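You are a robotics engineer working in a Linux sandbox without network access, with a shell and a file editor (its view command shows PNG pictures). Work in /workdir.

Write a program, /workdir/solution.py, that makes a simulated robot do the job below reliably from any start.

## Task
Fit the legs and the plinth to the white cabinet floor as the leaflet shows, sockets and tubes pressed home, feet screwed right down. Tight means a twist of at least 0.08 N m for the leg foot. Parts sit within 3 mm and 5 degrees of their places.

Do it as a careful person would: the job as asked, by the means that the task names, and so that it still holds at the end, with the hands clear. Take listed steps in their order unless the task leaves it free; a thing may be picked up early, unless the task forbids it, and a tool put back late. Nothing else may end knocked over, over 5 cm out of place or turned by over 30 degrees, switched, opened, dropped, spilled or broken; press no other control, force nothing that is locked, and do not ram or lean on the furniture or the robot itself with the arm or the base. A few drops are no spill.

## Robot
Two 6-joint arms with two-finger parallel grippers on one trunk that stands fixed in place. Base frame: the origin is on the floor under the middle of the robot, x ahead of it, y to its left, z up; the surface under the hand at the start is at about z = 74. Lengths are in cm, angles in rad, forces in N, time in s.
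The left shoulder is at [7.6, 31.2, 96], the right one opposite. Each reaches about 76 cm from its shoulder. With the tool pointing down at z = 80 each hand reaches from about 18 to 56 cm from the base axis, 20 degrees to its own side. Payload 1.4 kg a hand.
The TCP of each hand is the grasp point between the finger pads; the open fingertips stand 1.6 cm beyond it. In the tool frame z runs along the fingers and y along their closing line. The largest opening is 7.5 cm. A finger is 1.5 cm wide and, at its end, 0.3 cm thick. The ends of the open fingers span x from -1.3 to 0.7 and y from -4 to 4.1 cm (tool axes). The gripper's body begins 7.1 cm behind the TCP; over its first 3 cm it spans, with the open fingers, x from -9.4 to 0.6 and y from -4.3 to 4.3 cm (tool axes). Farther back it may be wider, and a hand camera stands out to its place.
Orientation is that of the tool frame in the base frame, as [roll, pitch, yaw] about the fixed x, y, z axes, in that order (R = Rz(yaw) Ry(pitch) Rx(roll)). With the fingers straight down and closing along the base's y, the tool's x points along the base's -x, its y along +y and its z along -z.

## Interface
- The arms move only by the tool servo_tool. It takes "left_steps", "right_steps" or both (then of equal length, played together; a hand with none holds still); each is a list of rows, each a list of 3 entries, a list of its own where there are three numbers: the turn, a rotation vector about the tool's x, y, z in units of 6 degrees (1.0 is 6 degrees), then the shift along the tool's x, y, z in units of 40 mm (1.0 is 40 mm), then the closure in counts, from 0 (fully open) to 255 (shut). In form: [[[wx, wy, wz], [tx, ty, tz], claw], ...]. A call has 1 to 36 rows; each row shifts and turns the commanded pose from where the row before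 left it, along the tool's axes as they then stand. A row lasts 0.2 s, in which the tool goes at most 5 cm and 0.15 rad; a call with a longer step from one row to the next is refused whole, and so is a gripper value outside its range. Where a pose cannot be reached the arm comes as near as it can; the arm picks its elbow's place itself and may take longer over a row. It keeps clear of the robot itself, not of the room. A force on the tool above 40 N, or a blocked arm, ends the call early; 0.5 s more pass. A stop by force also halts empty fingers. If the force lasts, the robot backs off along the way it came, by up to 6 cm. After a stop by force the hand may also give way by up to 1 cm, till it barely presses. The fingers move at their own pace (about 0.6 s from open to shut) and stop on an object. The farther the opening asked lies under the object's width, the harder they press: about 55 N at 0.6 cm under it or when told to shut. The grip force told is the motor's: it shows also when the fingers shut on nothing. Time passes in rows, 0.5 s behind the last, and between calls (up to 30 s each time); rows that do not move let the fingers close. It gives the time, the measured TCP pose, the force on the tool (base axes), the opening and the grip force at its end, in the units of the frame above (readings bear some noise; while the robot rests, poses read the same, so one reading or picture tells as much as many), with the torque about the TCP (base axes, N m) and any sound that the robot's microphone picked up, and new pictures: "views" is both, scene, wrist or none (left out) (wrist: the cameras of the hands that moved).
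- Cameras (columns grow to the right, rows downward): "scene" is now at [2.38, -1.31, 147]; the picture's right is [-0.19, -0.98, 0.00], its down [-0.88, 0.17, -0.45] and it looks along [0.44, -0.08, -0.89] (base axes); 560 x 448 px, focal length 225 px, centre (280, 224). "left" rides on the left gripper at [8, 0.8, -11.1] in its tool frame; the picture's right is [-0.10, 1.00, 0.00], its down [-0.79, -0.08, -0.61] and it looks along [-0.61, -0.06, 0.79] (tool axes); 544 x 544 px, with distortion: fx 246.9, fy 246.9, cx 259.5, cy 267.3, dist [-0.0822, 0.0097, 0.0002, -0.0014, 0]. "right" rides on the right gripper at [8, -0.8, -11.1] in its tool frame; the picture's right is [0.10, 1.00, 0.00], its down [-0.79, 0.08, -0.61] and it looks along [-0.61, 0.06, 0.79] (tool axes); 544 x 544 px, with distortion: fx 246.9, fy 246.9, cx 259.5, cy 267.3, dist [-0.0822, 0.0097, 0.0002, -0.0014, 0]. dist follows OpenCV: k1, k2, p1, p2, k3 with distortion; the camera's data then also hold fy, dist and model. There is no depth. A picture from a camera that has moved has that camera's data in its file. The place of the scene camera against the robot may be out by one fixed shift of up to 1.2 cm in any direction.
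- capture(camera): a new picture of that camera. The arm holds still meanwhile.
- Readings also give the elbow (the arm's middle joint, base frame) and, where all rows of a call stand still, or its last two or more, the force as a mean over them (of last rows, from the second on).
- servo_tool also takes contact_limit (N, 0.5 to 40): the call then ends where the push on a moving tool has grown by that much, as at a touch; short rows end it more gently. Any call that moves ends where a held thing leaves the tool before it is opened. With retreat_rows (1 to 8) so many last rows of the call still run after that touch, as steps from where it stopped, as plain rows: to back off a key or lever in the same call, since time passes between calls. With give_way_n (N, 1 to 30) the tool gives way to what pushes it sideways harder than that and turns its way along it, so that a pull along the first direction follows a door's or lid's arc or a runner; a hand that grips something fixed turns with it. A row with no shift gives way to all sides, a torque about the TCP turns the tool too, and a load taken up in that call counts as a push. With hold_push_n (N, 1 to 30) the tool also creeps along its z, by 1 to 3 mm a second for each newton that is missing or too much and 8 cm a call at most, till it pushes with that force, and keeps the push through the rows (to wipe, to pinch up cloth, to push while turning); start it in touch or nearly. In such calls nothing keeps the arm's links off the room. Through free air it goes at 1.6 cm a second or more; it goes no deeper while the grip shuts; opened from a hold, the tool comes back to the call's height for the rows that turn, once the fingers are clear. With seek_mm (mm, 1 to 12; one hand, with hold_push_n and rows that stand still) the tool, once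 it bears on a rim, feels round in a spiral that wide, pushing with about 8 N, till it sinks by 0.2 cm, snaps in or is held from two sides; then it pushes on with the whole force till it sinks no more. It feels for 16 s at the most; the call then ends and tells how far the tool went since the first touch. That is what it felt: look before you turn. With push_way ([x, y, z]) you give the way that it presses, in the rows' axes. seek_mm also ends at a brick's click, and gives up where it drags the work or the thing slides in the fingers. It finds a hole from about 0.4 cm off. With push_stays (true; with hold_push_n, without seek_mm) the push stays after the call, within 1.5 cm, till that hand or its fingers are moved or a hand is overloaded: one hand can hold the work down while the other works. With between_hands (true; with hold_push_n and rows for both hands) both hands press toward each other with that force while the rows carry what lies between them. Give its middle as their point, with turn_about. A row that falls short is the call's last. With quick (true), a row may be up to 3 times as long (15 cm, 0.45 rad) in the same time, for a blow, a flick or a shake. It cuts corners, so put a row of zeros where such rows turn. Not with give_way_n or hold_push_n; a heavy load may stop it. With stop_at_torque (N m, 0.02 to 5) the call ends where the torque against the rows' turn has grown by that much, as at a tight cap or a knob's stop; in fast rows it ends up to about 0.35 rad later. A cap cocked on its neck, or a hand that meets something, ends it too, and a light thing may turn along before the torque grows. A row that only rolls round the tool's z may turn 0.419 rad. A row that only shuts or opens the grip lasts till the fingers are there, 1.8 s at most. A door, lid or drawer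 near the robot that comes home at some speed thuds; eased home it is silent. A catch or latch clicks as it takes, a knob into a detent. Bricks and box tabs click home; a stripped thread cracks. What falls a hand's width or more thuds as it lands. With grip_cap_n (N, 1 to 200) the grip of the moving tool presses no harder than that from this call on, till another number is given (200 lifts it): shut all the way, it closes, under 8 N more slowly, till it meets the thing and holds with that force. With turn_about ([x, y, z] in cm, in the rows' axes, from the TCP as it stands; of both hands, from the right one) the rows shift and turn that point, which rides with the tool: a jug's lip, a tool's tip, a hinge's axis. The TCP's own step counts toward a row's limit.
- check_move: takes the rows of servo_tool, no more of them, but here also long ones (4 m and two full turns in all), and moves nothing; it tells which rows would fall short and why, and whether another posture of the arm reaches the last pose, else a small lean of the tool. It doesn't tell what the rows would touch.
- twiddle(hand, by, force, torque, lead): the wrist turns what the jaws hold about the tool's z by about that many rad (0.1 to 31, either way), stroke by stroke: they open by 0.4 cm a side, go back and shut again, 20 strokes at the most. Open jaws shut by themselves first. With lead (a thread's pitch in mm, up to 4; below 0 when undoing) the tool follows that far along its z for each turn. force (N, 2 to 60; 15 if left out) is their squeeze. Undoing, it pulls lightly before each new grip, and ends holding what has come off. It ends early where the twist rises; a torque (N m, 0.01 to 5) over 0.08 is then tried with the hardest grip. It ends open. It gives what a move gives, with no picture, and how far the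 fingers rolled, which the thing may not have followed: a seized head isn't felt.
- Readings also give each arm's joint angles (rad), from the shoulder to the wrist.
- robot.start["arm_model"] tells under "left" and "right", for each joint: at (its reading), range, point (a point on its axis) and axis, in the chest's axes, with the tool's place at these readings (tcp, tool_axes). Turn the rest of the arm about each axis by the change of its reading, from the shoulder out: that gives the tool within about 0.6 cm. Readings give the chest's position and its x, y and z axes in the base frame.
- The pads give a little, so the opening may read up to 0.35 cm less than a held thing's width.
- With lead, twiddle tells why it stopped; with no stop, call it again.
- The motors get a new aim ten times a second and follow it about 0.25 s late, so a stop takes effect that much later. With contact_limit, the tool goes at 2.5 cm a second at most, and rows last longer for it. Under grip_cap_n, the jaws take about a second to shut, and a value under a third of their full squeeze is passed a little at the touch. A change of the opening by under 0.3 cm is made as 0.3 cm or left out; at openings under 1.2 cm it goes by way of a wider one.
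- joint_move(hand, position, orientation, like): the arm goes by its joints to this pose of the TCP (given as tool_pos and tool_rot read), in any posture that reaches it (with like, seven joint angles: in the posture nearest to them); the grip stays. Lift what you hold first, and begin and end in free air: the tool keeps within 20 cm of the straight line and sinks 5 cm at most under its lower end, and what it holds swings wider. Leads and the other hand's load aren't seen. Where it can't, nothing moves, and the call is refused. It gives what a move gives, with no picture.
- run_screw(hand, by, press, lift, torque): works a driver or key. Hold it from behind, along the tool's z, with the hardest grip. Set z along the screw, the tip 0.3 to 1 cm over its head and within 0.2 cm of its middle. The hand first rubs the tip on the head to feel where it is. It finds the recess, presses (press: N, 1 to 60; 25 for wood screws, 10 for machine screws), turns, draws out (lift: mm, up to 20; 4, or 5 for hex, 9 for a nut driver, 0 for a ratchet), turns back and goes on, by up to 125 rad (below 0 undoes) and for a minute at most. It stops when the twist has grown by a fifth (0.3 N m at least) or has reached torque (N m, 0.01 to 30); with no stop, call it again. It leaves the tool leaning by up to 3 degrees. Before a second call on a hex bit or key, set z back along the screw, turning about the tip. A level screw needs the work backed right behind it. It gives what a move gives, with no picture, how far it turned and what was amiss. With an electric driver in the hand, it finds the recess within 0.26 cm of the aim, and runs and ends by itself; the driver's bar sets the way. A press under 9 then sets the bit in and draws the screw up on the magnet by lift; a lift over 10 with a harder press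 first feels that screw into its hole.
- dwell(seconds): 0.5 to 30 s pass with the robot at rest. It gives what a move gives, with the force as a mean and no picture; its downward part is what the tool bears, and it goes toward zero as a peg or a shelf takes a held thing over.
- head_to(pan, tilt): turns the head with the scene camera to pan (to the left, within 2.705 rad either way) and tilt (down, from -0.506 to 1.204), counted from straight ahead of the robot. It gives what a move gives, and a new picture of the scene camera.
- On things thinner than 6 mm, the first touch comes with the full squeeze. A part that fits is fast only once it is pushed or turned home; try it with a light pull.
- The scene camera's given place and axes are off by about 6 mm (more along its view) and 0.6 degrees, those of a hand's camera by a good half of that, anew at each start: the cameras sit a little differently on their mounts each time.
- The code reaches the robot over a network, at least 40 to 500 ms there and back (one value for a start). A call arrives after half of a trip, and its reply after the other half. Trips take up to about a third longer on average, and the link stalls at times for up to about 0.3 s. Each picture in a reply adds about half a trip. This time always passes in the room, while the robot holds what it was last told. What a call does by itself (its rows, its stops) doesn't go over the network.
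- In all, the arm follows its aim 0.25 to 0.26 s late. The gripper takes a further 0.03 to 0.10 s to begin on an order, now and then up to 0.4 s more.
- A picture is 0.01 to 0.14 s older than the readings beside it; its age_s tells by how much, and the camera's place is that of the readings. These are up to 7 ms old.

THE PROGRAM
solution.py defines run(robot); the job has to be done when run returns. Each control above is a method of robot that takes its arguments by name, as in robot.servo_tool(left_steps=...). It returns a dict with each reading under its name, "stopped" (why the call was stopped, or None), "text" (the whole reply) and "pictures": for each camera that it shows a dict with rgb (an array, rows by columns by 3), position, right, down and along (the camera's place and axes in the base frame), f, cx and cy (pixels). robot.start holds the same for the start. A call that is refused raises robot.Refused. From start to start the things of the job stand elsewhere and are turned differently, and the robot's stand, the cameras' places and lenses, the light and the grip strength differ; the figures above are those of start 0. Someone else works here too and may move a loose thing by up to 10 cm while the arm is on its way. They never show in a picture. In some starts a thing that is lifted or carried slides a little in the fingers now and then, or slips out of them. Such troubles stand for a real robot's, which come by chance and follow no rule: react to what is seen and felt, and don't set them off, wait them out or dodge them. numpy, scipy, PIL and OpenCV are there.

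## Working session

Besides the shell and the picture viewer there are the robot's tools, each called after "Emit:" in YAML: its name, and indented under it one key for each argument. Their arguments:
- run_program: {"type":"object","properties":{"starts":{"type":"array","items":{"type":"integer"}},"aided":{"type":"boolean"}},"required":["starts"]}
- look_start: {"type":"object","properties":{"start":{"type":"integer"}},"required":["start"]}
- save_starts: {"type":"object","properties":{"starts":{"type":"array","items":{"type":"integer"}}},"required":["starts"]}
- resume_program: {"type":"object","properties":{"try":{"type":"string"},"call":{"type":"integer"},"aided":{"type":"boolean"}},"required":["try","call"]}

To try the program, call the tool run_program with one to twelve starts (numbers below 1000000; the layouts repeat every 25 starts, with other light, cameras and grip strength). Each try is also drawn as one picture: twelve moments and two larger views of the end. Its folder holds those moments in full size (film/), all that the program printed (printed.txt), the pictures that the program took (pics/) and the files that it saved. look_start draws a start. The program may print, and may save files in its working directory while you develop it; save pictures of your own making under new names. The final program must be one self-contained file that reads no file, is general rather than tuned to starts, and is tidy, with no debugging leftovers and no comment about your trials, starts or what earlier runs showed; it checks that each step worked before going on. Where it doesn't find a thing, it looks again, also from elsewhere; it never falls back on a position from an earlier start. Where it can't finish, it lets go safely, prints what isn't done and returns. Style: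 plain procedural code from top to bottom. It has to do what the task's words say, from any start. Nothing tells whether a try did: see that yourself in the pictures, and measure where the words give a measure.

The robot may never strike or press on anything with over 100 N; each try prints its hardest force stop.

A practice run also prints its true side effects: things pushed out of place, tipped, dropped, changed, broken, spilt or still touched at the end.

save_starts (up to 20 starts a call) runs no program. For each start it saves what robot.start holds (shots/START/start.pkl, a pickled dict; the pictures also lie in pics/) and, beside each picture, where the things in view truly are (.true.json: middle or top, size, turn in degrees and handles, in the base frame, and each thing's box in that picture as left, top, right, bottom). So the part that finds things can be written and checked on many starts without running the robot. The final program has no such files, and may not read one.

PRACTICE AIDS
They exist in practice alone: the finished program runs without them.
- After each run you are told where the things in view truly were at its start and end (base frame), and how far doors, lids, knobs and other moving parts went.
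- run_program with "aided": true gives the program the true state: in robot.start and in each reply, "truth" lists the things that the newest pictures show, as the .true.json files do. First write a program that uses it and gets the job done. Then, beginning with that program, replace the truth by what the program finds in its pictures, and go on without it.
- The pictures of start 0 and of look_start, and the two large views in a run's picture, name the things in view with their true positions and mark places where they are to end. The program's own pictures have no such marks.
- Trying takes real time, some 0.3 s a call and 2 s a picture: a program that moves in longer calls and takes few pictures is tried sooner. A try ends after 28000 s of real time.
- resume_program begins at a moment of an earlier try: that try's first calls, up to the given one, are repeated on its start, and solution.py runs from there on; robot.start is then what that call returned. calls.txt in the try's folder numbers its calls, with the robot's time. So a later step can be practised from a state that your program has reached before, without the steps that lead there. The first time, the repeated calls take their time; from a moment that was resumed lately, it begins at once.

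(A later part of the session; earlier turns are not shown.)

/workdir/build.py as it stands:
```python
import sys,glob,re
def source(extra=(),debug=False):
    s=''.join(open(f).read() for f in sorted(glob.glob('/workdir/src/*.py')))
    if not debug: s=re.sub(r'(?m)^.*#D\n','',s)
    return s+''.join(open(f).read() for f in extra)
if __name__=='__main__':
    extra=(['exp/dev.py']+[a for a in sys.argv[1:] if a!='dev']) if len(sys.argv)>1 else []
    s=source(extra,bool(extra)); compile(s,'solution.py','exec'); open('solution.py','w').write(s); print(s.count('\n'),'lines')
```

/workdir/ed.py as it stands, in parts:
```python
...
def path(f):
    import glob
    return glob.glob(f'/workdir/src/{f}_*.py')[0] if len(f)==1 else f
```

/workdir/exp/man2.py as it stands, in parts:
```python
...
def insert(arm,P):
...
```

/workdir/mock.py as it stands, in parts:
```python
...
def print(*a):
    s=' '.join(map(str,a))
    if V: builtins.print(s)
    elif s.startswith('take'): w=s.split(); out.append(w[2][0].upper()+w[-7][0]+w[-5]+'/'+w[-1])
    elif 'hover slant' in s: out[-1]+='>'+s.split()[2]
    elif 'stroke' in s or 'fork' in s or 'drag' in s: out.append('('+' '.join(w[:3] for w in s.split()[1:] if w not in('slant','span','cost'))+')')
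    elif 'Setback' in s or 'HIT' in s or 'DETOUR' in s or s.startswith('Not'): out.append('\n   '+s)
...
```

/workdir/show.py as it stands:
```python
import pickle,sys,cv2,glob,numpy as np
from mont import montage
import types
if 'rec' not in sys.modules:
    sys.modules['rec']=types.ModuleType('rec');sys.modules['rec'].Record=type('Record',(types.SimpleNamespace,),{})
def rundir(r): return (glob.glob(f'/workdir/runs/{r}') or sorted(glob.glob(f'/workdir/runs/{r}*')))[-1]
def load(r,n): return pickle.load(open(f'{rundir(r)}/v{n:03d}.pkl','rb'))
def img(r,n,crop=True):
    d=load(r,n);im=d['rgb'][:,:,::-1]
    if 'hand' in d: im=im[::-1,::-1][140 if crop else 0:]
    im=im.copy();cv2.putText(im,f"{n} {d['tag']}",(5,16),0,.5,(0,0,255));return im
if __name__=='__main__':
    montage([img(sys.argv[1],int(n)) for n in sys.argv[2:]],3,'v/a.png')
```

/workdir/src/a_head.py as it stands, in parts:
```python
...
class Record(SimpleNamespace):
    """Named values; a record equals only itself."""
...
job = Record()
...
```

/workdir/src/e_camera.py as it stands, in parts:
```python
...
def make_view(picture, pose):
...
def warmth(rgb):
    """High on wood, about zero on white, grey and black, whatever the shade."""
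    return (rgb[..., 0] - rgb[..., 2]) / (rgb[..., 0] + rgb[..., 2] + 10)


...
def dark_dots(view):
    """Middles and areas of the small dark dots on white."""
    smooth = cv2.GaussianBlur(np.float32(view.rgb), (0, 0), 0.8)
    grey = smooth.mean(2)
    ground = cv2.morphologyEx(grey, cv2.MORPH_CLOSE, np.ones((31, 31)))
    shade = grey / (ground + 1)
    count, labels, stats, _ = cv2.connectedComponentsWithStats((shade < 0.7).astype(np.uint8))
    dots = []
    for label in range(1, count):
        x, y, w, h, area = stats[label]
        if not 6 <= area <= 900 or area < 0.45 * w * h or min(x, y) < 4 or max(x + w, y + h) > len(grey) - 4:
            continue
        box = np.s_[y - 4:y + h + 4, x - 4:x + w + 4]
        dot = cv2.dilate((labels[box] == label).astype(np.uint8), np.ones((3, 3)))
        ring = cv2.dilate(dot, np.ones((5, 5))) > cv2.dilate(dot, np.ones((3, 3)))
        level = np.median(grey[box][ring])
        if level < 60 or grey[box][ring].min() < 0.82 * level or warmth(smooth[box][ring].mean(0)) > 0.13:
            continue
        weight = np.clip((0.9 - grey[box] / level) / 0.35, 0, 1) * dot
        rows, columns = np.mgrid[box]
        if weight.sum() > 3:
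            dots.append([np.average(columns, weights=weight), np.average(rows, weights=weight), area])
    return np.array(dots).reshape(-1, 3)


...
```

```bash
cd /workdir; cat src/i_look.py
```

```text
# ---------------------------------------------------------------- looking round

def aimed(arm, place, slant=0, sideways=0, roll=0):
    """A tool pose at a place; the fingers slant away from the shoulder (degrees)."""
    out = np.asarray(place) - spot(arm.shoulder)
    return (shift(place) @ turn(Z, np.arctan2(out[..., 1], out[..., 0])) @ turn(Y, -slant * DEG)
            @ turn(X, sideways * DEG) @ turn(Z, roll * DEG) @ DOWN)


def mask_arms(view):
    """Mark the pixels that the arms cover, but for the one that bears the camera."""
    for arm in job.arms:
        if arm is not view.arm:
            points, radii = arm_balls(arm, arm.q[None], arm.opening, bool(arm.load))
            depths = apply(inv(view.pose), points[0])[:, 2]
            for pixel, radius, depth in zip(project(view, points[0]), radii, depths):
                if depth > 5:
                    cv2.circle(view.free, pixel.astype(int).tolist(), int((radius + 2) * view.lens[0, 0] / depth), 0, -1)
    return view


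def scene_view():
    for arm in job.arms:
        park(arm)
    picture = job.robot.capture(camera="scene")["pictures"]["scene"]
    return chart(mask_arms(make_view(picture, job.base @ given_camera(picture))))


def find_work_frame():
    for arm in job.arms:
        follow(arm, swing_path(arm.q, rest_posture(arm)), rest=0)
    for pan, tilt in [(-0.1, 1.05), (0.3, 0.9), (-0.5, 0.9), (0, 1.2)]:
        job.robot.head_to(pan=pan, tilt=tilt)
        job.robot.dwell(seconds=0.5)
        picture = job.robot.capture(camera="scene")["pictures"]["scene"]
        floor = find_floor(make_view(picture, given_camera(picture)))
        if floor is not None:
            job.base = inv(floor)
            for arm in job.arms:
                arm.shoulder = job.base @ arm.root
            return
    raise Setback("the cabinet floor is not in sight")


def calibrate_arm(arm):
    """Look at the floor's holes from several sides, to learn where the hand truly is."""
    side, views = arm.side, []
    for place, slant, sideways, roll in [
            ([-2, 4 * side, 22], 10, 0, 0), ([-4, 0, 16], 20, 15 * side, 60 * side),
            ([-4, 0, 16], 20, -15 * side, -60 * side), ([-4, 6 * side, 14], 40, 0, 0),
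            ([0, 0, 26], 5, 0, 0), ([0, -4 * side, 20], 15, 0, 30), ([-2, 0, 18], 15, 0, -30)]:
        inward, more = unit((spot(arm.shoulder) - place) * [1, 1, 0]), np.arange(20)
        postures = posture(arm, aimed(arm, place + np.outer(more, inward), slant + 2 * more, sideways, roll))
        postures = postures[postures[:, 2] > STRETCHED + 0.15]
        if len(postures) and len(views) < 4:
            follow(arm, swing_path(arm.q, postures[0]), picture=True)
            view = hand_view(arm)
            if view.holes >= SURE_HOLES:
                views.append(chart(mask_arms(view)))
    follow(arm, swing_path(arm.q, raised(arm, arm.q, 22, 4)), rest=0)
    follow(arm, swing_path(arm.q, rest_posture(arm)), rest=0)
    if len(views) < 2:
        raise Setback(f"the {arm.name} hand's camera does not find the floor's holes")
    return views


def outlooks(arm):
    """Postures, new ones each time and clear of all that is known, from which the hand's camera sees the table."""
    bearing, out, height, slant, roll = job.dice.uniform([-1.1, 24, 8, -20, -80], [1.1, 68, 25, 45, 80], (4000, 5)).T
    places = np.c_[spot(arm.shoulder)[:2] + np.c_[np.cos(bearing), np.sin(bearing)] * out[:, None], height]
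    postures = posture(arm, aimed(arm, places, slant, 0, roll), 0.2)
    postures = postures[postures[:, 2] > STRETCHED]
    return postures[arm_gaps(arm, postures, 7.5, job.things + job.bench).min(0) > 3]


def sight_worth(view, pose, points, normals, near):
    """How well a camera at a pose sees small faces that should be seen from this near."""
    way = spot(pose) - points
    facing = np.sum(unit(way) * normals, 1)
    worth = np.clip((1.4 * facing - 0.4) * (near / norm(way, axis=1)) ** 2, 0, 0.6)
    return worth * (sample(view.free, project(view, points + 2 * np.array([X, -X, Y, -Y])[:, None], pose)).min(0) > 0.99)


def look_at(points, normals, near, views, most):
    """Add views from the hands till the points are seen well, each from two sides."""
    def seen(view, pose):
        stand_in = Record(**{**vars(view), "pose": pose})
        return sight_worth(view, pose, points, normals, near) * in_sight(stand_in, points, small)

    small = [thing for thing in job.things if thing.kind is not PLINTH and thing.seat is None]
    need = np.maximum(1 - sum(seen(view, view.pose) for view in views), np.zeros(len(points)))
    options = [Record(arm=arm, q=q, pose=tool_pose(arm, q) @ arm.mount, checked=False)
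               for arm in job.arms if not arm.load for q in outlooks(arm)]
    worth = np.array([sight_worth(option.arm.sample_view, option.pose, points, normals, near) for option in options])
    eyes, chosen = np.array([spot(option.pose) for option in options]), []
    while len(chosen) < most:
        gains = np.minimum(worth, need) @ need
        best = options[gains.argmax()]
        if gains.max() < 0.1 + 0.008 * len(points):
            break
        if best.checked:
            chosen.append(best)
            need = np.maximum(need - worth[gains.argmax()], 0)
            worth[norm(eyes - spot(best.pose), axis=1) < 7] = 0
        else:
            best.checked = True
            worth[gains.argmax()] = seen(best.arm.sample_view, best.pose)
    for option in sorted(chosen, key=lambda option: (option.arm.side, -option.arm.side * option.q[0])):
        ready_fingers(option.arm, 7.5)
        travel(option.arm, tool_pose(option.arm, option.q), picture=True)
        views.append(chart(mask_arms(hand_view(option.arm))))


def table_in_reach():
    grid = MAP[::15, ::15][job.table_top[::15, ::15]] + 0.5 * Z
    in_reach = np.min([norm(grid - spot(arm.shoulder), axis=1) for arm in job.arms], 0) < 80
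    return grid[in_reach & (grid[:, 0] < 32) & (abs(grid[:, 1]) < 58)]


def survey(views, centre=(0, 0, 0), radius=np.inf):
    """Find the loose parts round a place anew, with a closer look at what is in doubt."""
    def within(points):
        return norm((points - centre)[..., :2], axis=-1) < radius

    grid = table_in_reach()
    look_at(grid[within(grid)], Z, min(2 * radius, 32), views, 9)
    stale = [thing for kind in SMALL_PARTS for thing in loose(kind) if within(middle(thing))]
    job.things = [thing for thing in job.things if thing not in stale]
    kept = loose(TUBE)
    faces = [(place, Z) for place in find_parts(views, job.table_top & widened(within(MAP), 2), strict=True)]
    region = np.any([norm(MAP - place, axis=2) < 5 for place, _ in faces], 0)
    for tube in (tube for tube in loose(TUBE) if tube not in kept):
        judge_mouth(tube, views)
        if tube.mouth < 1:
            ends = [(spot(tube.pose), -tube.pose[:3, 2]), (spot(tube.pose, TUBE.height * Z), tube.pose[:3, 2])]
            faces.append(max(ends, key=lambda end: end[1] @ (Z - X)))
    if faces:
        print('  closer', np.array(faces)[:, 0].round().astype(int).tolist())  #D
        known, count = loose(TUBE), len(views)
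        look_at(*np.swapaxes(faces, 0, 1), 18, views, 7)
        find_parts(views, region)
        for tube in loose(TUBE):
            judge_mouth(tube, views[count:] if tube in known else views)
    survey_note()  #D


def missing(kind):
    return sum(thing.kind is kind for thing in job.things) < kind.count


def loose(kind):
    return [thing for thing in job.things if thing.kind is kind and thing.seat is None]


def note_plinth(views):
    """Note anew where the plinth stands, if these views show it."""
    known, job.things = job.things, []
    pose = find_plinth(views)
    job.things = known if pose is None else [make_thing(PLINTH, pose)]


def first_look():
    job.things, job.bench = [], []
    find_work_frame()
    views = [scene_view()]
    dump(views[0])  #D
    for arm in job.arms:
        views += calibrate_arm(arm)
        arm.sample_view = Record(**{key: vars(views[-1])[key] for key in ("free", "lens", "dist")})
    find_bench(views)
    note_plinth(views)
    look_at(table_in_reach(), Z, 32, views, 9)
    note_plinth(views)
    job.bench += [make_thing(RACK, plinth.pose) for plinth in job.things]
    survey(views)


def cover(view, thing):
    """How well a thing's silhouette is filled with a part's colours, from -1 to 1."""
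    signs = part_signs(view, [thing])[silhouette(view, thing.kind.shape, thing.pose) > 0]
    return signs.sum() / (abs(signs).sum() + 10)


def close_look(arm, thing):
    """Set a loose part's pose right from above, unless it is hidden. Tells whether all is about as it was planned."""
    view = chart(hand_view(arm))
    if thing.kind is not PLINTH and in_sight(view, apply(thing.pose, thing.kind.edges[:, :3]), [thing]).mean() < 0.25:
        print('  hidden')  #D
        return True
    tilts = 4 * (thing.kind is FOOT)
    pose, share = fit(view, thing.kind, thing.pose, spread([0.35, 0.35, 0.01], [tilts, tilts, 6]), [thing])
    change, thing.pose = step_to(thing.pose, pose), pose
    print(f'  close v{DEV.n - 1} {share:.2f} cover {cover(view, thing):.2f} cal {view.holes} {view.share:.2f} {view.chi:.0f}', mmdeg(change), versus(thing.kind, pose))  #D
    if share < (0.35 if thing.kind is PLINTH else np.interp(cover(view, thing), [-1, 0.3, 0.7, 0.9], [0.75, 0.35, 0.35, 0.25])):
        job.things.remove(thing)
        raise Setback(f"the {thing.kind.name} is not where it was")
    known = len(job.things)
    find_parts([view], norm(MAP - middle(thing), axis=2) < 9, strict=True)
    turned = thing.kind is TUBE and judge_mouth(thing, [view])
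    return len(job.things) == known and not turned and norm(change[:3]) < 0.8 and norm(change[3:]) < 7 * DEG


def look_in_hand(arm):
    """See how the load sits in the fingers: about as it was taken, slid down a little, or otherwise."""
    view, kind = hand_view(arm), arm.load.kind
    pose = view.tool @ arm.grip
    tool_axes, own_axes = (np.kron(np.eye(2), T[:3, :3].T) for T in (view.tool, pose))
    snug, slack = (np.r_[spread(shifts, turns) @ tool_axes, spread([0, 0, 0.02 * kind.height], [0, 0, spin]) @ own_axes]
                   for shifts, turns, spin in [([0.09, 0.06, 0.09], [0.7, 0.5, 0.7], 3), ([0.35, 0.06, 0.35], [2, 6, 2], 6)])
    fits = [fit(view, kind, shift(-sunk * Z) @ pose, steps, [arm.load]) for sunk, steps in [(0, snug), (0.5, 1.3 * snug), (0, slack)]]
    print(f'  in hand v{DEV.n - 1} cal {view.holes} {view.share:.2f} {view.chi:.0f}', *('%.2f' % f[1] for f in fits), *((mmdeg(step_to(pose, f[0])), versus(kind, f[0])) for f in [fits[np.argmax(np.array([f[1] for f in fits]) - [0, 0.06, 0.18])]]))  #D
    pose, share = fits[np.argmax(np.array([share for _, share in fits]) - [0, 0.06, 0.18])]
    if share > 0.3:
        arm.grip, arm.load.pose = inv(view.tool) @ pose, pose
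        if pose[2, 2] > 0.9 and upside_down(arm.load, [view]):
            arm.grip = arm.grip @ END_FOR_END
            raise Setback("the leg tube is upside down")
```

```bash
cd /workdir; cat > /tmp/q.py <<'E'
import sys; sys.path.insert(0,'/workdir')
from off import *
import json
R='runs/037_start108/pics/'
ims=[]
for n in ['008','010','011','013','014','016','017']:
    j=json.load(open(R+n+'_left.json'));rgb=cv2.imread(R+n+'_left.png')[:,:,::-1].copy()
    v=make_view(dict(rgb=rgb,**{k:j[k] for k in ('f','cx','cy','dist')}),np.eye(4))
    d=dark_dots(v);im=np.ascontiguousarray(rgb[:,:,::-1])
    for x,y,a in d: cv2.circle(im,(int(x),int(y)),8,(0,0,255),1)
    print(n,len(d),rgb.mean((0,1)))
    ims.append(cv2.resize(im,(400,400),interpolation=cv2.INTER_AREA))
ims.append(cv2.resize(cv2.imread(R+'007_scene.png'),(400,400)))
cv2.imwrite('v/a.png',np.vstack([np.hstack(ims[:4]),np.hstack(ims[4:])]))
E
python3 /tmp/q.py
```

```text
008 3 [130.82 108.58  93.28]
010 8 [127.08 105.91  93.39]
011 0 [128.29 108.35  94.76]
013 8 [127.14 107.62  94.73]
014 5 [131.7  110.23  95.08]
016 1 [123.41 102.1   88.56]
017 4 [131.35 108.58  94.84]
```

View /workdir/v/a.png

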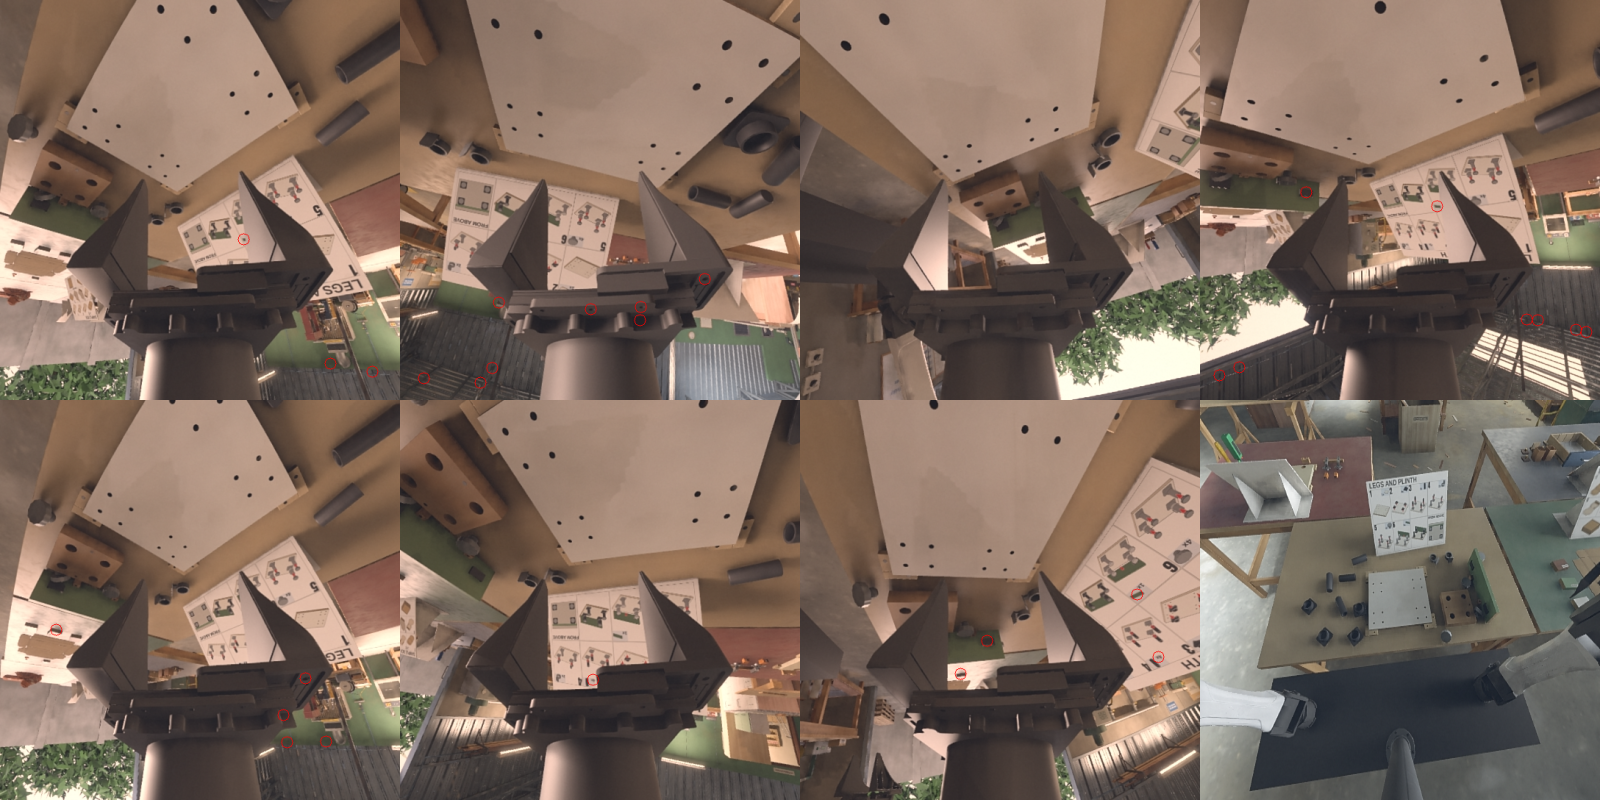

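```bash
cd /workdir; cat src/g_find.py
```

```text
# ---------------------------------------------------------------- finding things
# Pictures are laid out on one map at the height of the cabinet floor. A thing is where its
# silhouettes from all these points of view cover its colour best.

CELL = 0.2
MAP = plane_grid(np.arange(-40, 48, CELL), np.arange(-80, 80, CELL), FLOOR_TOP).astype(np.float32)


def cells(view, points):
    """Column and row of the map in which points appear."""
    eye = spot(view.pose)
    flat = eye + (points - eye) * (eye[2] - FLOOR_TOP) / np.maximum(eye[2] - points[..., 2:], 1.0)
    return ((flat - MAP[0, 0])[..., 1::-1] / CELL).astype(np.float32)


def silhouette(view, shape, pose, corner=(0, 0), size=MAP.shape[1::-1]):
    mask = np.zeros(size[::-1], np.uint8)
    for prism in shape:
        outer = cv2.convexHull(cells(view, apply(pose, rims(prism))).reshape(-1, 2))
        cv2.fillConvexPoly(mask, np.int32((outer - corner) * 16), 1, shift=4)
        if prism[7]:
            area, gap = cv2.intersectConvexConvex(*cells(view, apply(pose, rims(prism, bore=True))))
            if area > 1:
                cv2.fillConvexPoly(mask, np.int32((gap - corner) * 16), 0, shift=4)
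    return mask


def widened(mask, by):
    cross = np.ones((2 * int(abs(by) / CELL) + 1,) * 2, np.uint8)
    return (cv2.dilate if by > 0 else cv2.erode)(mask.astype(np.uint8), cross) > 0


def chart(view):
    """Lay a picture out on the map: how light, warm and red each cell is, and its weight.

    Grey is what lies between the picture's darkest shades and the cabinet floor's white.
    """
    pixels = project(view, MAP)
    colours = colours_at(view, pixels)
    light = colours.mean(2) + 1
    steep = unit(spot(view.pose) - MAP)[..., 2]
    view.weight = np.float32((sample(view.free, pixels) > 0.99) * np.clip(1.6 * steep - 0.6, 0, 1))
    view.board = silhouette(view, FLOOR.shape, np.eye(4))
    board = widened(view.board, -2) & (view.weight > 0.2)
    camera = view.arm.name if view.arm else "scene"
    if board.sum() * CELL ** 2 > 60:
        job.whites[camera] = np.percentile(colours[board], 70, axis=0)
    white = job.whites.get(camera, np.full(3, 180.0))
    shades = view.smooth[::4, ::4].reshape(-1, 3) / 256
    black = np.median(shades[shades.sum(1).argsort()[len(shades) // 20:len(shades) // 7]], 0)
    grey = black + np.multiply.outer(light - black.mean(), (white - black) / (white - black).mean())
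    tint = np.float32((colours - grey) / light[..., None])
    view.looks = np.float16([light / white.mean(), tint[..., 0] - tint[..., 2], tint[..., 0] - tint[..., 1]])
    return view


def agreed(views, signs):
    """The mean, over the views that see a cell, of their signs for and against."""
    return sum(signs) / (sum(view.weight * (sign != 0) for view, sign in zip(views, signs)) + 0.2)


def edge_maps(view, row, column, half=80):
    """How surely an edge runs through each cell near one, for each of eight directions."""
    fine = (np.arange(-2 * half, 2 * half) - 0.5) * CELL / 2
    colours = colours_at(view, project(view, MAP[row, column] + plane_grid(fine, fine, 0)))
    pixel = norm(MAP[row, column] - spot(view.pose)) / view.lens[0, 0] / (CELL / 2)
    colours = cv2.GaussianBlur(colours, (0, 0), 0.8)
    maps = np.zeros((8, len(MAP) + 2 * half, len(MAP[0]) + 2 * half), np.uint8)
    down, right = np.gradient(colours, axis=(0, 1))
    across = np.arctan2(2 * np.sum(down * right, 2), np.sum(right ** 2 - down ** 2, 2)) / 2
    change = (right * np.cos(across)[..., None] + down * np.sin(across)[..., None]) * max(pixel, 1)
    size, strength = norm(change, axis=2), contrast(change, colours)
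    grid, step = np.indices(size.shape)[::-1].transpose(1, 2, 0), np.dstack([np.cos(across), np.sin(across)])
    strength *= (size >= sample(size, grid + step)) & (size >= sample(size, grid - step))
    for k in range(8):
        aligned = cv2.dilate(np.float32(strength * np.sin(across - k * np.pi / 8) ** 10), np.ones((3, 3)))
        maps[k, row:row + 2 * half, column:column + 2 * half] = 255 * cv2.resize(
            cv2.GaussianBlur(aligned, (0, 0), 1.0), None, fx=0.5, fy=0.5, interpolation=cv2.INTER_AREA)
    return maps[:, half:-half, half:-half]


def best_match(views, signs, kind, poses, reach, edges=()):
    """Shift each pose by up to reach; give the one whose silhouettes and edges fit best."""
    best, steps = Record(merit=-np.inf), int(reach / CELL)
    limits, window = (steps, np.array(MAP.shape[1::-1]) - steps - 1), (2 * steps + 1,) * 2
    for pose in poses:
        filled, traced = np.zeros((2, *window), np.float32)
        area = 0
        for view, sign in zip(views, signs):
            extent = cells(view, apply(pose, kind.edges[::3, :3]))
            low, high = np.clip([extent.min(0) - 2, extent.max(0) + 3], *limits).astype(int)
            patch = sign[low[1] - steps:high[1] + steps, low[0] - steps:high[0] + steps]
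            if (high > low).all() and patch.any():
                mask = silhouette(view, kind.shape, pose, low, high - low) * np.float32(CELL ** 2)
                filled += cv2.matchTemplate(patch, mask, cv2.TM_CCORR)
                area += np.sum(mask * abs(patch[steps:-steps, steps:-steps]))
        for view, (maps, weight) in zip(views, edges):
            lines = outline(kind, spot(inv(pose), spot(view.pose)))
            at = cells(view, apply(pose, lines[:, :3]))
            way = cells(view, apply(pose, lines[:, :3] + kind.gap * lines[:, 3:])) - at
            column, row = np.clip(np.rint(at), *limits).astype(int).T
            lengths = np.minimum(norm(way, axis=1) * CELL, kind.gap) * weight[row, column]
            ways = np.rint(np.arctan2(way[:, 1], way[:, 0]) * 8 / np.pi).astype(int) % 8
            found = sliding_window_view(maps, window, (1, 2))[ways, row - steps, column - steps]
            traced += np.tensordot(lengths / 255, found, 1) - 0.25 * lengths.sum()
        _, merit, _, (column, row) = cv2.minMaxLoc(filled + 4 * traced)
        if merit > best.merit:
            best = Record(kind=kind, merit=merit, edges=4 * traced[row, column], area=area,
                          pose=shift(np.array([row - steps, column - steps, 0]) * CELL) @ pose)
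    return best


def spun(kind, pose, degrees):
    """A pose turned about the upright through the thing's middle."""
    centre = shift(spot(pose, kind.middle))
    return centre @ turn(Z, np.asarray(degrees) * DEG) @ inv(centre) @ pose


def find_large(views, kind, colour, yaws):
    """The pose of a large upright thing whose colour stands out on the table, or None."""
    signs = [np.clip(colour(*np.float32(view.looks)), -1, 1) * view.weight * widened(job.table_top, -2) for view in views]
    _, blots, stats, middles = cv2.connectedComponentsWithStats(np.uint8(widened(agreed(views, signs) > 0.3, -0.4)))
    found = [Record(merit=0, pose=None)]
    for blot in 1 + np.argsort(-stats[1:, 4])[:3]:
        column, row = middles[blot].astype(int)
        near = widened(blots == blot, 8)
        useful = np.argsort([-np.maximum(sign[near], 0).sum() for sign in signs])[:5]
        pose = shift((MAP[row, column] - kind.middle) * [1, 1, 0])
        for turns, reach in [(yaws, 12), (range(-12, 13, 4), 5), (range(-3, 4), 1)]:
            pose[2, 3] = FLOOR_TOP * np.all(abs(spot(pose, kind.middle)[:2]) < FLOOR_HALF)
            best = best_match([views[k] for k in useful], [signs[k] for k in useful], kind, spun(kind, pose, turns), reach)
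            pose = best.pose
        on_table = distance(job.bench[0].kind.shape, apply(pose, kind.edges[:, :3]) * [1, 1, 0] - Z) < 0
        found += [best] * int(best.merit > 0.3 * best.area and on_table.mean() > 0.7)
    return max(found, key=lambda match: match.merit).pose


def find_table(view):
    """The table ends at the first long straight edge before and beside the cabinet floor."""
    eye, (light, warm, _) = spot(view.pose), np.float32(view.looks)
    looks = cv2.GaussianBlur(np.dstack([np.log(light), 2 * warm]), (0, 0), 2)
    xs, ys = MAP[:, 0, 0], MAP[0, :, 1]
    across, along = looks[:, abs(ys) < 56], looks[abs(xs - 14) < 34].swapaxes(0, 1)
    ends = []
    for axis, side, line, strip in [(0, -1, xs, across), (1, -1, ys, along), (1, 1, ys, along)]:
        line = side * (eye[axis] + (line - eye[axis]) * eye[2] / (eye[2] - FLOOR_TOP))
        change = np.percentile(norm(np.gradient(strip, axis=0), axis=2), 30 - 15 * axis, axis=1)
        change *= line > FLOOR_HALF[axis] + 3
        ends.append(side * line[change >= 0.5 * change.max()].min())
    return make_kind("table", [box((ends[0], xs[-1]), ends[1:], (-3, 0))], gap=4)


def find_bench(views):
    """Find the table and what stays on it; the first view is the scene camera's."""
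    table = find_table(views[0])
    job.bench = [make_thing(kind, np.eye(4)) for kind in (table, FLOOR, STOPS)]
    job.bench.append(make_thing(TRUNK, np.mean([shoulder_pose(arm) @ inv(arm.root) for arm in job.arms], 0)))
    job.table_top = distance(table.shape, MAP * [1, 1, 0]) <= 0
    behind = np.float32(MAP[..., 0] > FLOOR_HALF[0] + 2)
    for kind, colour, yaws in [
            (BLOCK, lambda light, warm, red: (red - 0.33 * warm - 0.045) / 0.02, range(0, 90, 15)),
            (LEAFLET, lambda light, warm, red: np.minimum(0.13 - warm, light - 0.5) / 0.07 * behind, (-15, 0, 15))]:
        pose = find_large(views, kind, colour, yaws)
        if pose is not None:
            job.bench.append(make_thing(kind, pose))


def find_plinth(views):
    """The green board is found by its colour, and its front by the dark slots."""
    pose = find_large(views, PLINTH, lambda light, warm, red: (-0.04 - red) / 0.04, range(0, 180, 15))
    if pose is None:
        return None
    slots = np.array([[-0.7, y + dy, z] for y in (-10.5, 10.5) for dy in (-1, 0, 1) for z in (3.7, 4.5)])
    poses, darkness = [pose, pose @ shift(1.6 * X) @ turn(Z, np.pi)], [0, 0]
    for view in views:
        side = int(spot(inv(pose), spot(view.pose))[0] > 0.8)
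        facing = -unit(spot(inv(poses[side]), spot(view.pose)))[0]
        darkness[side] += facing * darker(view, apply(poses[side], slots), apply(poses[side], slots + [0.7, 0, 3.5]))
    return poses[np.argmax(darkness)]


def part_signs(view, ignore=()):
    """For each cell: above zero where a small part shows, below where none does."""
    board, (light, warm, _) = widened(view.board, 0.5), np.float32(view.looks)
    around = [cv2.morphologyEx(light * mask, cv2.MORPH_CLOSE, np.ones((45, 45))) for mask in (board, ~board)]
    dark = np.log(np.where(board, *around) / light)
    sign = np.clip((0.075 + 0.2 * dark - warm) / 0.07, -1, 1)
    sign[board] = np.minimum(sign, np.clip((dark - 0.2) / 0.12, -1, 1))[board]
    known = np.zeros(sign.shape, bool)
    for thing in job.bench[3:] + job.things:
        mask = silhouette(view, thing.kind.shape, thing.pose)
        if thing.kind is BLOCK:
            sign[(mask > 0) & (sign < 0)] *= 0.3
        elif thing not in ignore:
            known |= widened(mask, 0.3 + 0.02 * thing.kind.size)
    view.unexplained = np.float16(np.sqrt(view.weight) * ~known)
    beyond = silhouette(view, job.bench[0].kind.shape, np.eye(4)) == 0
    return np.float32(np.where(known | beyond, np.minimum(sign, 0), sign) * view.weight)


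def levels_near(place):
    """The heights at which a part near this place may rest."""
    levels = set()
    for point in place * [1, 1, 0] + 0.5 * Z + 1.5 * np.array([X, -X, Y, -Y]):
        under = [item.kind for item in job.bench if item.kind in (FLOOR, BLOCK)
                 and (abs(spot(inv(item.pose), point)) < abs(item.kind.edges[:, :3]).max(0)).all()]
        levels |= {0} if not under else {FLOOR_TOP} if under[0] is FLOOR else {3.0, 0.8}
    return levels


def mouth_sign(view, pose):
    """Above zero if a tube's mouth is at the end where this pose has it: a closed end shades off evenly."""
    eye = spot(inv(pose), spot(view.pose))
    end = TUBE.height * Z * (eye[2] > TUBE.middle[2])
    facing = unit(eye - end)[2] * (not 0 < eye[2] < TUBE.height)
    pixel = norm(eye - end) / view.lens[0, 0] / max(abs(facing), 0.01)
    grid = plane_grid(*[np.linspace(-1.4, 1.4, 29)] * 2, 0)
    face, radii = apply(pose, end + grid), norm(grid, axis=2)
    inner, rim = radii < 1.25 - 2 * pixel, abs(radii - 1.28) < 0.05
    if pixel > 0.25 or not in_sight(view, face[inner] + 0.5 * np.sign(facing) * pose[:3, 2]).all():
        return 0.0
    light = np.log(1 + sample(cv2.GaussianBlur(view.rgb.mean(2), (0, 0), 1.0), project(view, face)))
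    light -= (grid + Z) @ np.linalg.lstsq(grid[inner] + Z, light[inner], rcond=None)[0]
    uneven = np.ptp(np.percentile(light[inner], [8, 92])) + 0.4 * (np.median(light[rim]) - light[radii < 0.7].mean())
    view.uneven = (uneven, facing, 100 * pixel)  #D
    return np.sign(facing) * np.clip((uneven - 0.115) / 0.05, -1.3, 2) * min(0.12 / pixel, 1.2) ** 2


def judge_mouth(thing, views):
    """Weigh which end of a tube is open; turn its pose end for end, and tell so, if need be."""
    for view in views:
        pose, share = fit(view, TUBE, thing.pose, spread([0.15, 0.15, 0], [0, 0, 2]), [thing])
        thing.mouth += mouth_sign(view, pose) * (share > 0.45)
        if share > 0.45 and hasattr(view, 'uneven'): mouth_note(view, pose)  #D
    wrong = thing.mouth < 0
    if wrong:
        thing.pose, thing.mouth = thing.pose @ END_FOR_END, -thing.mouth
    return wrong


def upside_down(thing, views):
    """Whether a thing is a tube that a look from near by shows with its mouth down."""
    thing.mouth = min(thing.mouth, 0.5)
    return thing.kind is TUBE and judge_mouth(thing, views)


def guess_part(views, signs, row, column):
    """The small parts that may explain a spot on the map, the likeliest first."""
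    place = MAP[row, column]
    worth = [abs(sign[row - 20:row + 20, column - 20:column + 20]).sum() / norm(spot(view.pose) - place)
             for view, sign in zip(views, signs)]
    useful = np.argsort(worth)[::-1][:4]
    views, signs = [views[k] for k in useful], [np.minimum(signs[k], 0.4 * signs[k]) for k in useful]
    edges = [(edge_maps(view, row, column), view.unexplained) for view in views]
    guesses = []
    for usual in (True, False):
        for level, kind in product(levels_near(place), SMALL_PARTS):
            for lie in kind.lies[:kind.rests] if usual else kind.lies[kind.rests:]:
                if level != 0.8 or (kind is FOOT and lie == (0, 0)):
                    guess = best_match(views, signs, kind, shift([*place[:2], level]) @ resting(kind, lie, 24), 3.6, edges)
                    guess = best_match(views, signs, kind, spun(kind, guess.pose, range(-12, 13, 4)), 0.6, edges)
                    depth = -gaps_to(job.bench + job.things, apply(guess.pose, kind.edges[None, :, :3]), 0).min()
                    guess.merit -= 8 * (not usual) + 30 * max(depth - 0.4, 0)
                    guesses.append(guess)
        guesses.sort(key=lambda guess: -guess.merit)
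        if guesses[0].edges > 12 * len(views) and guesses[0].merit > 1.4 * guesses[1].merit:
            break
    return guesses


def find_parts(views, region, strict=False):
    """Add the small parts that these views show in a region of the map; give the doubtful places."""
    signs = [part_signs(view) for view in views]
    untried = np.float32(widened(job.table_top, 1) & region)
    doubtful = []
    for _ in range(30):
        likely = cv2.GaussianBlur(np.maximum(agreed(views, signs), 0), (0, 0), 1.2 / CELL) * untried
        _, peak, _, (column, row) = cv2.minMaxLoc(likely)
        if peak < 0.2:
            break
        cv2.circle(untried, (column, row), int(3.5 / CELL), 0, -1)
        best, *others = guess_part(views, signs, row, column)
        rival = next((other.merit for other in others if not best.kind is other.kind is TUBE), 0)
        lead = min(best.merit, best.edges + 8) - 0.5 * best.area
        found = (lead > 25 and best.merit > rival + 15) or (lead > 9 and missing(best.kind) and not strict)
        guess_note(found, peak, best, others, strict)  #D
        if found:
            job.things.append(make_thing(best.kind, best.pose))
            for view, sign in zip(views, signs):
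                mask = widened(silhouette(view, best.kind.shape, best.pose), 0.5)
                sign[mask & (sign > 0)], view.unexplained[mask] = -0.01, 0
        elif lead > 0:
            doubtful.append(spot(best.pose, best.kind.middle))
        if all(kind.count == sum(thing.kind is kind for thing in job.things) for kind in SMALL_PARTS):
            return []
    return doubtful
```

```bash
cd /workdir; cat src/f_fit.py; grep -n "warmth\|rgb\|colours_at\|smooth" src/[hijkl]_*.py | cut -c1-200
```

```text
# ---------------------------------------------------------------- fitting shapes to pictures

def in_sight(view, points, ignore=()):
    """Which points lie in the picture, with neither the hand nor a known thing before them."""
    clear = sample(view.free, project(view, points)[None])[0] > 0.99
    eye = spot(view.pose)
    for thing in job.things + job.bench + [arm.load for arm in job.arms if arm.load]:
        if thing not in ignore and clear.any():
            into = inv(thing.pose)
            if norm(np.cross(unit(points - eye), middle(thing) - eye), axis=1).min() < thing.kind.size:
                clear &= ~blocked(thing.kind.shape, apply(into, points + 0.15 * unit(eye - points)), spot(into, eye))
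    return clear


def darker(view, points, others):
    """How much darker (as a logarithm) points look than others; zero where they are hidden."""
    clear = in_sight(view, points) & in_sight(view, others)
    if clear.sum() < 3:
        return 0.0
    light = np.median(colours_at(view, project(view, np.array([points[clear], others[clear]]))).mean(2), 1)
    return np.log((light[1] + 1) / (light[0] + 1))


def contrast(change, level):
    """How surely a change of colour per pixel is an edge, from 0 to 1."""
    power = np.mean(change ** 2, -1)
    return power / (power + (0.8 + 0.012 * level.mean(-1)) ** 2)


def edge_peaks(view, pixels, normals, reach):
    """Offsets and strengths of the picture's edges along each normal."""
    offsets = np.arange(-reach - 1, reach + 2)
    colours = colours_at(view, pixels[:, None] + offsets[:, None] * normals[:, None])
    along = normals[:, None, ::-1] * [1.2, -1.2]
    for sign in (-1, 1):
        colours += colours_at(view, pixels[:, None] + offsets[:, None] * normals[:, None] + sign * along)
    change = np.gradient(colours / 3, axis=1)
    size = norm(change, axis=2)
    before, here, after = size[:, :-2], size[:, 1:-1], size[:, 2:]
    fine = np.clip((after - before) / (2 * np.maximum(2 * here - before - after, 1e-6)), -0.5, 0.5)
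    strength = contrast(change, colours / 3)[:, 1:-1] * (here >= before) * (here > after)
    return offsets[1:-1] + fine, strength


def spread(shifts, degrees):
    """The steps by which a pose may be off, along and about the work frame's axes."""
    sizes = np.r_[shifts, np.array(degrees) * DEG]
    return np.diag(sizes)[sizes > 0]


def seen_edges(view, kind, pose, ignore=()):
    """Points, directions and weights (7) of a part's edges in a view; its contour counts most."""
    eye = spot(inv(pose), spot(view.pose))
    edges = outline(kind, eye)
    edges = edges[in_sight(view, apply(pose, edges[:, :3]), ignore)]
    points, ways = edges[:, :3], edges[:, 3:]
    across = np.cross(ways, unit(eye - points))
    inner = np.all([blocked(kind.shape, 3 * (points + side * unit(across)) - 2 * eye, eye) for side in (-0.03, 0.03)], 0)
    return np.c_[apply(pose, points), ways @ pose[:3, :3].T, kind.gap * norm(across, axis=1) * np.where(inner, 0.3, 1)]


def align(view, edges, pivot, spread, sharpness=0.7):
    """Move edges onto those of a picture. The rows of spread are the steps by which they may be off.

    Gives the amount of each step, the share of the edges that were found, and the amounts' information.
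    """
    amounts, points, weights = np.zeros(len(spread)), edges[:, :3] - pivot, edges[:, 6]
    if weights.sum() < 2:
        return amounts, 0.0, np.eye(len(spread))
    for stage in range(3):
        pixels, rates = jacobian(lambda a: project(view, apply(nudged(shift(pivot), a @ spread), points)), amounts)
        along = project(view, apply(nudged(shift(pivot), amounts @ spread), points + 0.01 * edges[:, 3:6])) - pixels
        normals = unit(along)[:, ::-1] * [1, -1]
        slope = np.einsum("na,nak->nk", normals, rates)
        reach = int(np.clip(2.5 * norm(slope, axis=1).max(), 4, 40)) if stage == 0 else 5
        offsets, strength = edge_peaks(view, pixels, normals, reach)
        blur = max(1.3, sharpness, reach / 10)
        steps = np.zeros((1, len(spread)))
        if stage == 0:
            field = cv2.GaussianBlur(strength, (0, 1), blur) * blur * 2.5
            trials = np.random.default_rng(0).normal(size=(1500, len(spread))) * np.linspace(0, 1.3, 1500)[:, None] ** 0.4
            columns = np.clip(np.rint(trials @ slope.T).astype(int) + reach, 0, 2 * reach)
            merit = np.minimum(field, 1)[np.arange(len(edges)), columns] @ weights - 0.1 * np.sum(trials ** 2, 1)
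            steps = np.r_[steps, trials[np.argsort(-merit)[:6]]]
        for width in np.geomspace(blur, sharpness, 6):
            miss = offsets - (steps @ slope.T)[..., None]
            pull = strength * np.exp(-0.5 * (miss / width) ** 2)
            share = pull / (pull.sum(2, keepdims=True) + 0.15) * weights[:, None] * 2 / sharpness ** 2
            known = np.einsum("sn,na,nb->sab", share.sum(2), slope, slope) + np.eye(len(spread))
            wanted = np.sum(share * offsets, 2) @ slope - amounts
            steps = np.linalg.solve(known, wanted[..., None])[..., 0]
        found = pull.max(2) @ weights
        best = np.argmax(found - 0.1 * np.sum((amounts + steps) ** 2, 1))
        amounts = amounts + steps[best]
    return amounts, found[best] / weights.sum(), known[best]


def fit(view, kind, pose, spread, ignore=()):
    """Fit a part to a picture; gives its pose and the share of its edges that were found."""
    sharpness = np.hypot(0.7, kind.rough * view.lens[0, 0] / norm(spot(pose) - spot(view.pose)))
    amounts, share, _ = align(view, seen_edges(view, kind, pose, ignore), spot(pose), spread, sharpness)
    return nudged(pose, amounts @ spread), share


src/l_plinth.py:106:        colours = np.log(colours_at(view, project(view, apply(pose, rungs))).mean(1) + 15)
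```

Emit:
save_starts:
  starts: [200,201,202,203,204,205,206,207,208,209,210,211,212,213,214,215,216,217,218,219]

```text
shots/200: start.pkl, pics/000_scene.true.json, pics/000_right.true.json, pics/000_left.true.json
shots/201: start.pkl, pics/000_scene.true.json, pics/000_right.true.json, pics/000_left.true.json
shots/202: start.pkl, pics/000_scene.true.json, pics/000_right.true.json, pics/000_left.true.json
shots/203: start.pkl, pics/000_scene.true.json, pics/000_right.true.json, pics/000_left.true.json
shots/204: start.pkl, pics/000_scene.true.json, pics/000_right.true.json, pics/000_left.true.json
shots/205: start.pkl, pics/000_scene.true.json, pics/000_right.true.json, pics/000_left.true.json
shots/206: start.pkl, pics/000_scene.true.json, pics/000_right.true.json, pics/000_left.true.json
shots/207: start.pkl, pics/000_scene.true.json, pics/000_right.true.json, pics/000_left.true.json
shots/208: start.pkl, pics/000_scene.true.json, pics/000_right.true.json, pics/000_left.true.json
shots/209: start.pkl, pics/000_scene.true.json, pics/000_right.true.json, pics/000_left.true.json
shots/210: start.pkl, pics/000_scene.true.json, pics/000_right.true.json, pics/000_left.true.json
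shots/211: start.pkl, pics/000_scene.true.json, pics/000_right.true.json, pics/000_left.true.json
shots/212: start.pkl, pics/000_scene.true.json, pics/000_right.true.json, pics/000_left.true.json
shots/213: start.pkl, pics/000_scene.true.json, pics/000_right.true.json, pics/000_left.true.json
shots/214: start.pkl, pics/000_scene.true.json, pics/000_right.true.json, pics/000_left.true.json
shots/215: start.pkl, pics/000_scene.true.json, pics/000_right.true.json, pics/000_left.true.json
shots/216: start.pkl, pics/000_scene.true.json, pics/000_right.true.json, pics/000_left.true.json
shots/217: start.pkl, pics/000_scene.true.json, pics/000_right.true.json, pics/000_left.true.json
shots/218: start.pkl, pics/000_scene.true.json, pics/000_right.true.json, pics/000_left.true.json
shots/219: start.pkl, pics/000_scene.true.json, pics/000_right.true.json, pics/000_left.true.json
```

```bash
cd /workdir; cat > /tmp/p.py <<'E'
import sys; sys.path.insert(0,'/workdir'); from ed import *
sub('e',"""    shade = grey / (ground + 1)
    count,""","""    shade = grey / (ground + 1)
    warmest = warmth(job.whites[view.arm.name]) + 0.1 if view.arm.name in job.whites else 1
    count,""")
sub('e',"if level < 60 or grey[box][ring].min() < 0.82 * level or warmth(smooth[box][ring].mean(0)) > 0.13:","if level < 45 or grey[box][ring].min() < 0.82 * level or warmth(smooth[box][ring].mean(0)) > warmest:")
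E
python3 /tmp/p.py
cat > /tmp/q.py <<'E'
import sys; sys.path.insert(0,'/workdir')
from off import *
import json,os
for s in range(100,110):
  R=f'runs/037_start{s}/pics/';out=[]
  for cam in ('left','right'):
    W=[]
    for f in sorted(glob.glob(R+f'*_{cam}.png'))[1:4]:
        rgb=cv2.imread(f)[:,:,::-1].copy()
        job.whites={};v=Record(rgb=rgb,arm=Record(name=cam));d=dark_dots(v)
        d=d[d[:,1]<250]
        c=np.median([np.median(rgb[max(int(y)-12,0):int(y)+12,max(int(x)-12,0):int(x)+12].reshape(-1,3),0) for x,y,a in d],0)
        body=rgb[380:400,200:330].reshape(-1,3).mean(0)
        W.append([*c,warmth(c),warmth(body),len(d)])
    out.append(np.median(W,0) if W else None)
  print(s,*out)
E
python3 /tmp/q.py
```

```text
100 [187.75 171.5  152.     0.09   0.    20.  ] [180.   171.   160.     0.06   0.05  16.  ]
101 [170.   162.   144.25   0.07   0.01  16.  ] [203.25 188.5  173.     0.06   0.01  16.  ]
102 [139.   142.5  141.    -0.01  -0.08  17.  ] [179.5  184.   183.5   -0.01  -0.06  16.  ]
103 [133.   139.   138.    -0.02  -0.06  15.  ] [140.   140.   135.     0.01  -0.01  15.  ]
104 [159.   159.   152.     0.01  -0.06  17.  ] [176.   172.   161.     0.04   0.04  15.  ]
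105 [152.   154.   151.     0.    -0.08  17.  ] [146.   147.   143.     0.01  -0.04  15.  ]
106 [198.   186.   175.     0.05   0.01  17.  ] [189.5  189.5  186.5    0.01   0.01  18.  ]
107 [164.   152.5  136.     0.07  -0.01  19.  ] [193.   188.   179.     0.04   0.04  17.  ]
108 [168.   139.5  122.     0.15   0.12  18.  ] None
109 [177.   168.5  154.5    0.07  -0.01  18.  ] [177.   168.   157.     0.06   0.04  15.  ]
```

Emit:
save_starts:
  starts: [220,221,222,223,224,225,226,227,228,229,230,231,232,233,234,235,236,237,238,239]

```text
shots/220: start.pkl, pics/000_scene.true.json, pics/000_right.true.json, pics/000_left.true.json
shots/221: start.pkl, pics/000_scene.true.json, pics/000_right.true.json, pics/000_left.true.json
shots/222: start.pkl, pics/000_scene.true.json, pics/000_right.true.json, pics/000_left.true.json
shots/223: start.pkl, pics/000_scene.true.json, pics/000_right.true.json, pics/000_left.true.json
shots/224: start.pkl, pics/000_scene.true.json, pics/000_right.true.json, pics/000_left.true.json
shots/225: start.pkl, pics/000_scene.true.json, pics/000_right.true.json, pics/000_left.true.json
shots/226: start.pkl, pics/000_scene.true.json, pics/000_right.true.json, pics/000_left.true.json
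shots/227: start.pkl, pics/000_scene.true.json, pics/000_right.true.json, pics/000_left.true.json
shots/228: start.pkl, pics/000_scene.true.json, pics/000_right.true.json, pics/000_left.true.json
shots/229: start.pkl, pics/000_scene.true.json, pics/000_right.true.json, pics/000_left.true.json
shots/230: start.pkl, pics/000_scene.true.json, pics/000_right.true.json, pics/000_left.true.json
shots/231: start.pkl, pics/000_scene.true.json, pics/000_right.true.json, pics/000_left.true.json
shots/232: start.pkl, pics/000_scene.true.json, pics/000_right.true.json, pics/000_left.true.json
shots/233: start.pkl, pics/000_scene.true.json, pics/000_right.true.json, pics/000_left.true.json
shots/234: start.pkl, pics/000_scene.true.json, pics/000_right.true.json, pics/000_left.true.json
shots/235: start.pkl, pics/000_scene.true.json, pics/000_right.true.json, pics/000_left.true.json
shots/236: start.pkl, pics/000_scene.true.json, pics/000_right.true.json, pics/000_left.true.json
shots/237: start.pkl, pics/000_scene.true.json, pics/000_right.true.json, pics/000_left.true.json
shots/238: start.pkl, pics/000_scene.true.json, pics/000_right.true.json, pics/000_left.true.json
shots/239: start.pkl, pics/000_scene.true.json, pics/000_right.true.json, pics/000_left.true.json
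```

Emit:
save_starts:
  starts: [240,241,242,243,244,245,246,247,248,249,250,251,252,253,254,255,256,257,258,259]

```text
shots/240: start.pkl, pics/000_scene.true.json, pics/000_right.true.json, pics/000_left.true.json
shots/241: start.pkl, pics/000_scene.true.json, pics/000_right.true.json, pics/000_left.true.json
shots/242: start.pkl, pics/000_scene.true.json, pics/000_right.true.json, pics/000_left.true.json
shots/243: start.pkl, pics/000_scene.true.json, pics/000_right.true.json, pics/000_left.true.json
shots/244: start.pkl, pics/000_scene.true.json, pics/000_right.true.json, pics/000_left.true.json
shots/245: start.pkl, pics/000_scene.true.json, pics/000_right.true.json, pics/000_left.true.json
shots/246: start.pkl, pics/000_scene.true.json, pics/000_right.true.json, pics/000_left.true.json
shots/247: start.pkl, pics/000_scene.true.json, pics/000_right.true.json, pics/000_left.true.json
shots/248: start.pkl, pics/000_scene.true.json, pics/000_right.true.json, pics/000_left.true.json
shots/249: start.pkl, pics/000_scene.true.json, pics/000_right.true.json, pics/000_left.true.json
shots/250: start.pkl, pics/000_scene.true.json, pics/000_right.true.json, pics/000_left.true.json
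shots/251: start.pkl, pics/000_scene.true.json, pics/000_right.true.json, pics/000_left.true.json
shots/252: start.pkl, pics/000_scene.true.json, pics/000_right.true.json, pics/000_left.true.json
shots/253: start.pkl, pics/000_scene.true.json, pics/000_right.true.json, pics/000_left.true.json
shots/254: start.pkl, pics/000_scene.true.json, pics/000_right.true.json, pics/000_left.true.json
shots/255: start.pkl, pics/000_scene.true.json, pics/000_right.true.json, pics/000_left.true.json
shots/256: start.pkl, pics/000_scene.true.json, pics/000_right.true.json, pics/000_left.true.json
shots/257: start.pkl, pics/000_scene.true.json, pics/000_right.true.json, pics/000_left.true.json
shots/258: start.pkl, pics/000_scene.true.json, pics/000_right.true.json, pics/000_left.true.json
shots/259: start.pkl, pics/000_scene.true.json, pics/000_right.true.json, pics/000_left.true.json
```

Emit:
save_starts:
  starts: [260,261,262,263,264,265,266,267,268,269,270,271,272,273,274,275,276,277,278,279]

```text
shots/260: start.pkl, pics/000_scene.true.json, pics/000_right.true.json, pics/000_left.true.json
shots/261: start.pkl, pics/000_scene.true.json, pics/000_right.true.json, pics/000_left.true.json
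shots/262: start.pkl, pics/000_scene.true.json, pics/000_right.true.json, pics/000_left.true.json
shots/263: start.pkl, pics/000_scene.true.json, pics/000_right.true.json, pics/000_left.true.json
shots/264: start.pkl, pics/000_scene.true.json, pics/000_right.true.json, pics/000_left.true.json
shots/265: start.pkl, pics/000_scene.true.json, pics/000_right.true.json, pics/000_left.true.json
shots/266: start.pkl, pics/000_scene.true.json, pics/000_right.true.json, pics/000_left.true.json
shots/267: start.pkl, pics/000_scene.true.json, pics/000_right.true.json, pics/000_left.true.json
shots/268: start.pkl, pics/000_scene.true.json, pics/000_right.true.json, pics/000_left.true.json
shots/269: start.pkl, pics/000_scene.true.json, pics/000_right.true.json, pics/000_left.true.json
shots/270: start.pkl, pics/000_scene.true.json, pics/000_right.true.json, pics/000_left.true.json
shots/271: start.pkl, pics/000_scene.true.json, pics/000_right.true.json, pics/000_left.true.json
shots/272: start.pkl, pics/000_scene.true.json, pics/000_right.true.json, pics/000_left.true.json
shots/273: start.pkl, pics/000_scene.true.json, pics/000_right.true.json, pics/000_left.true.json
shots/274: start.pkl, pics/000_scene.true.json, pics/000_right.true.json, pics/000_left.true.json
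shots/275: start.pkl, pics/000_scene.true.json, pics/000_right.true.json, pics/000_left.true.json
shots/276: start.pkl, pics/000_scene.true.json, pics/000_right.true.json, pics/000_left.true.json
shots/277: start.pkl, pics/000_scene.true.json, pics/000_right.true.json, pics/000_left.true.json
shots/278: start.pkl, pics/000_scene.true.json, pics/000_right.true.json, pics/000_left.true.json
shots/279: start.pkl, pics/000_scene.true.json, pics/000_right.true.json, pics/000_left.true.json
```

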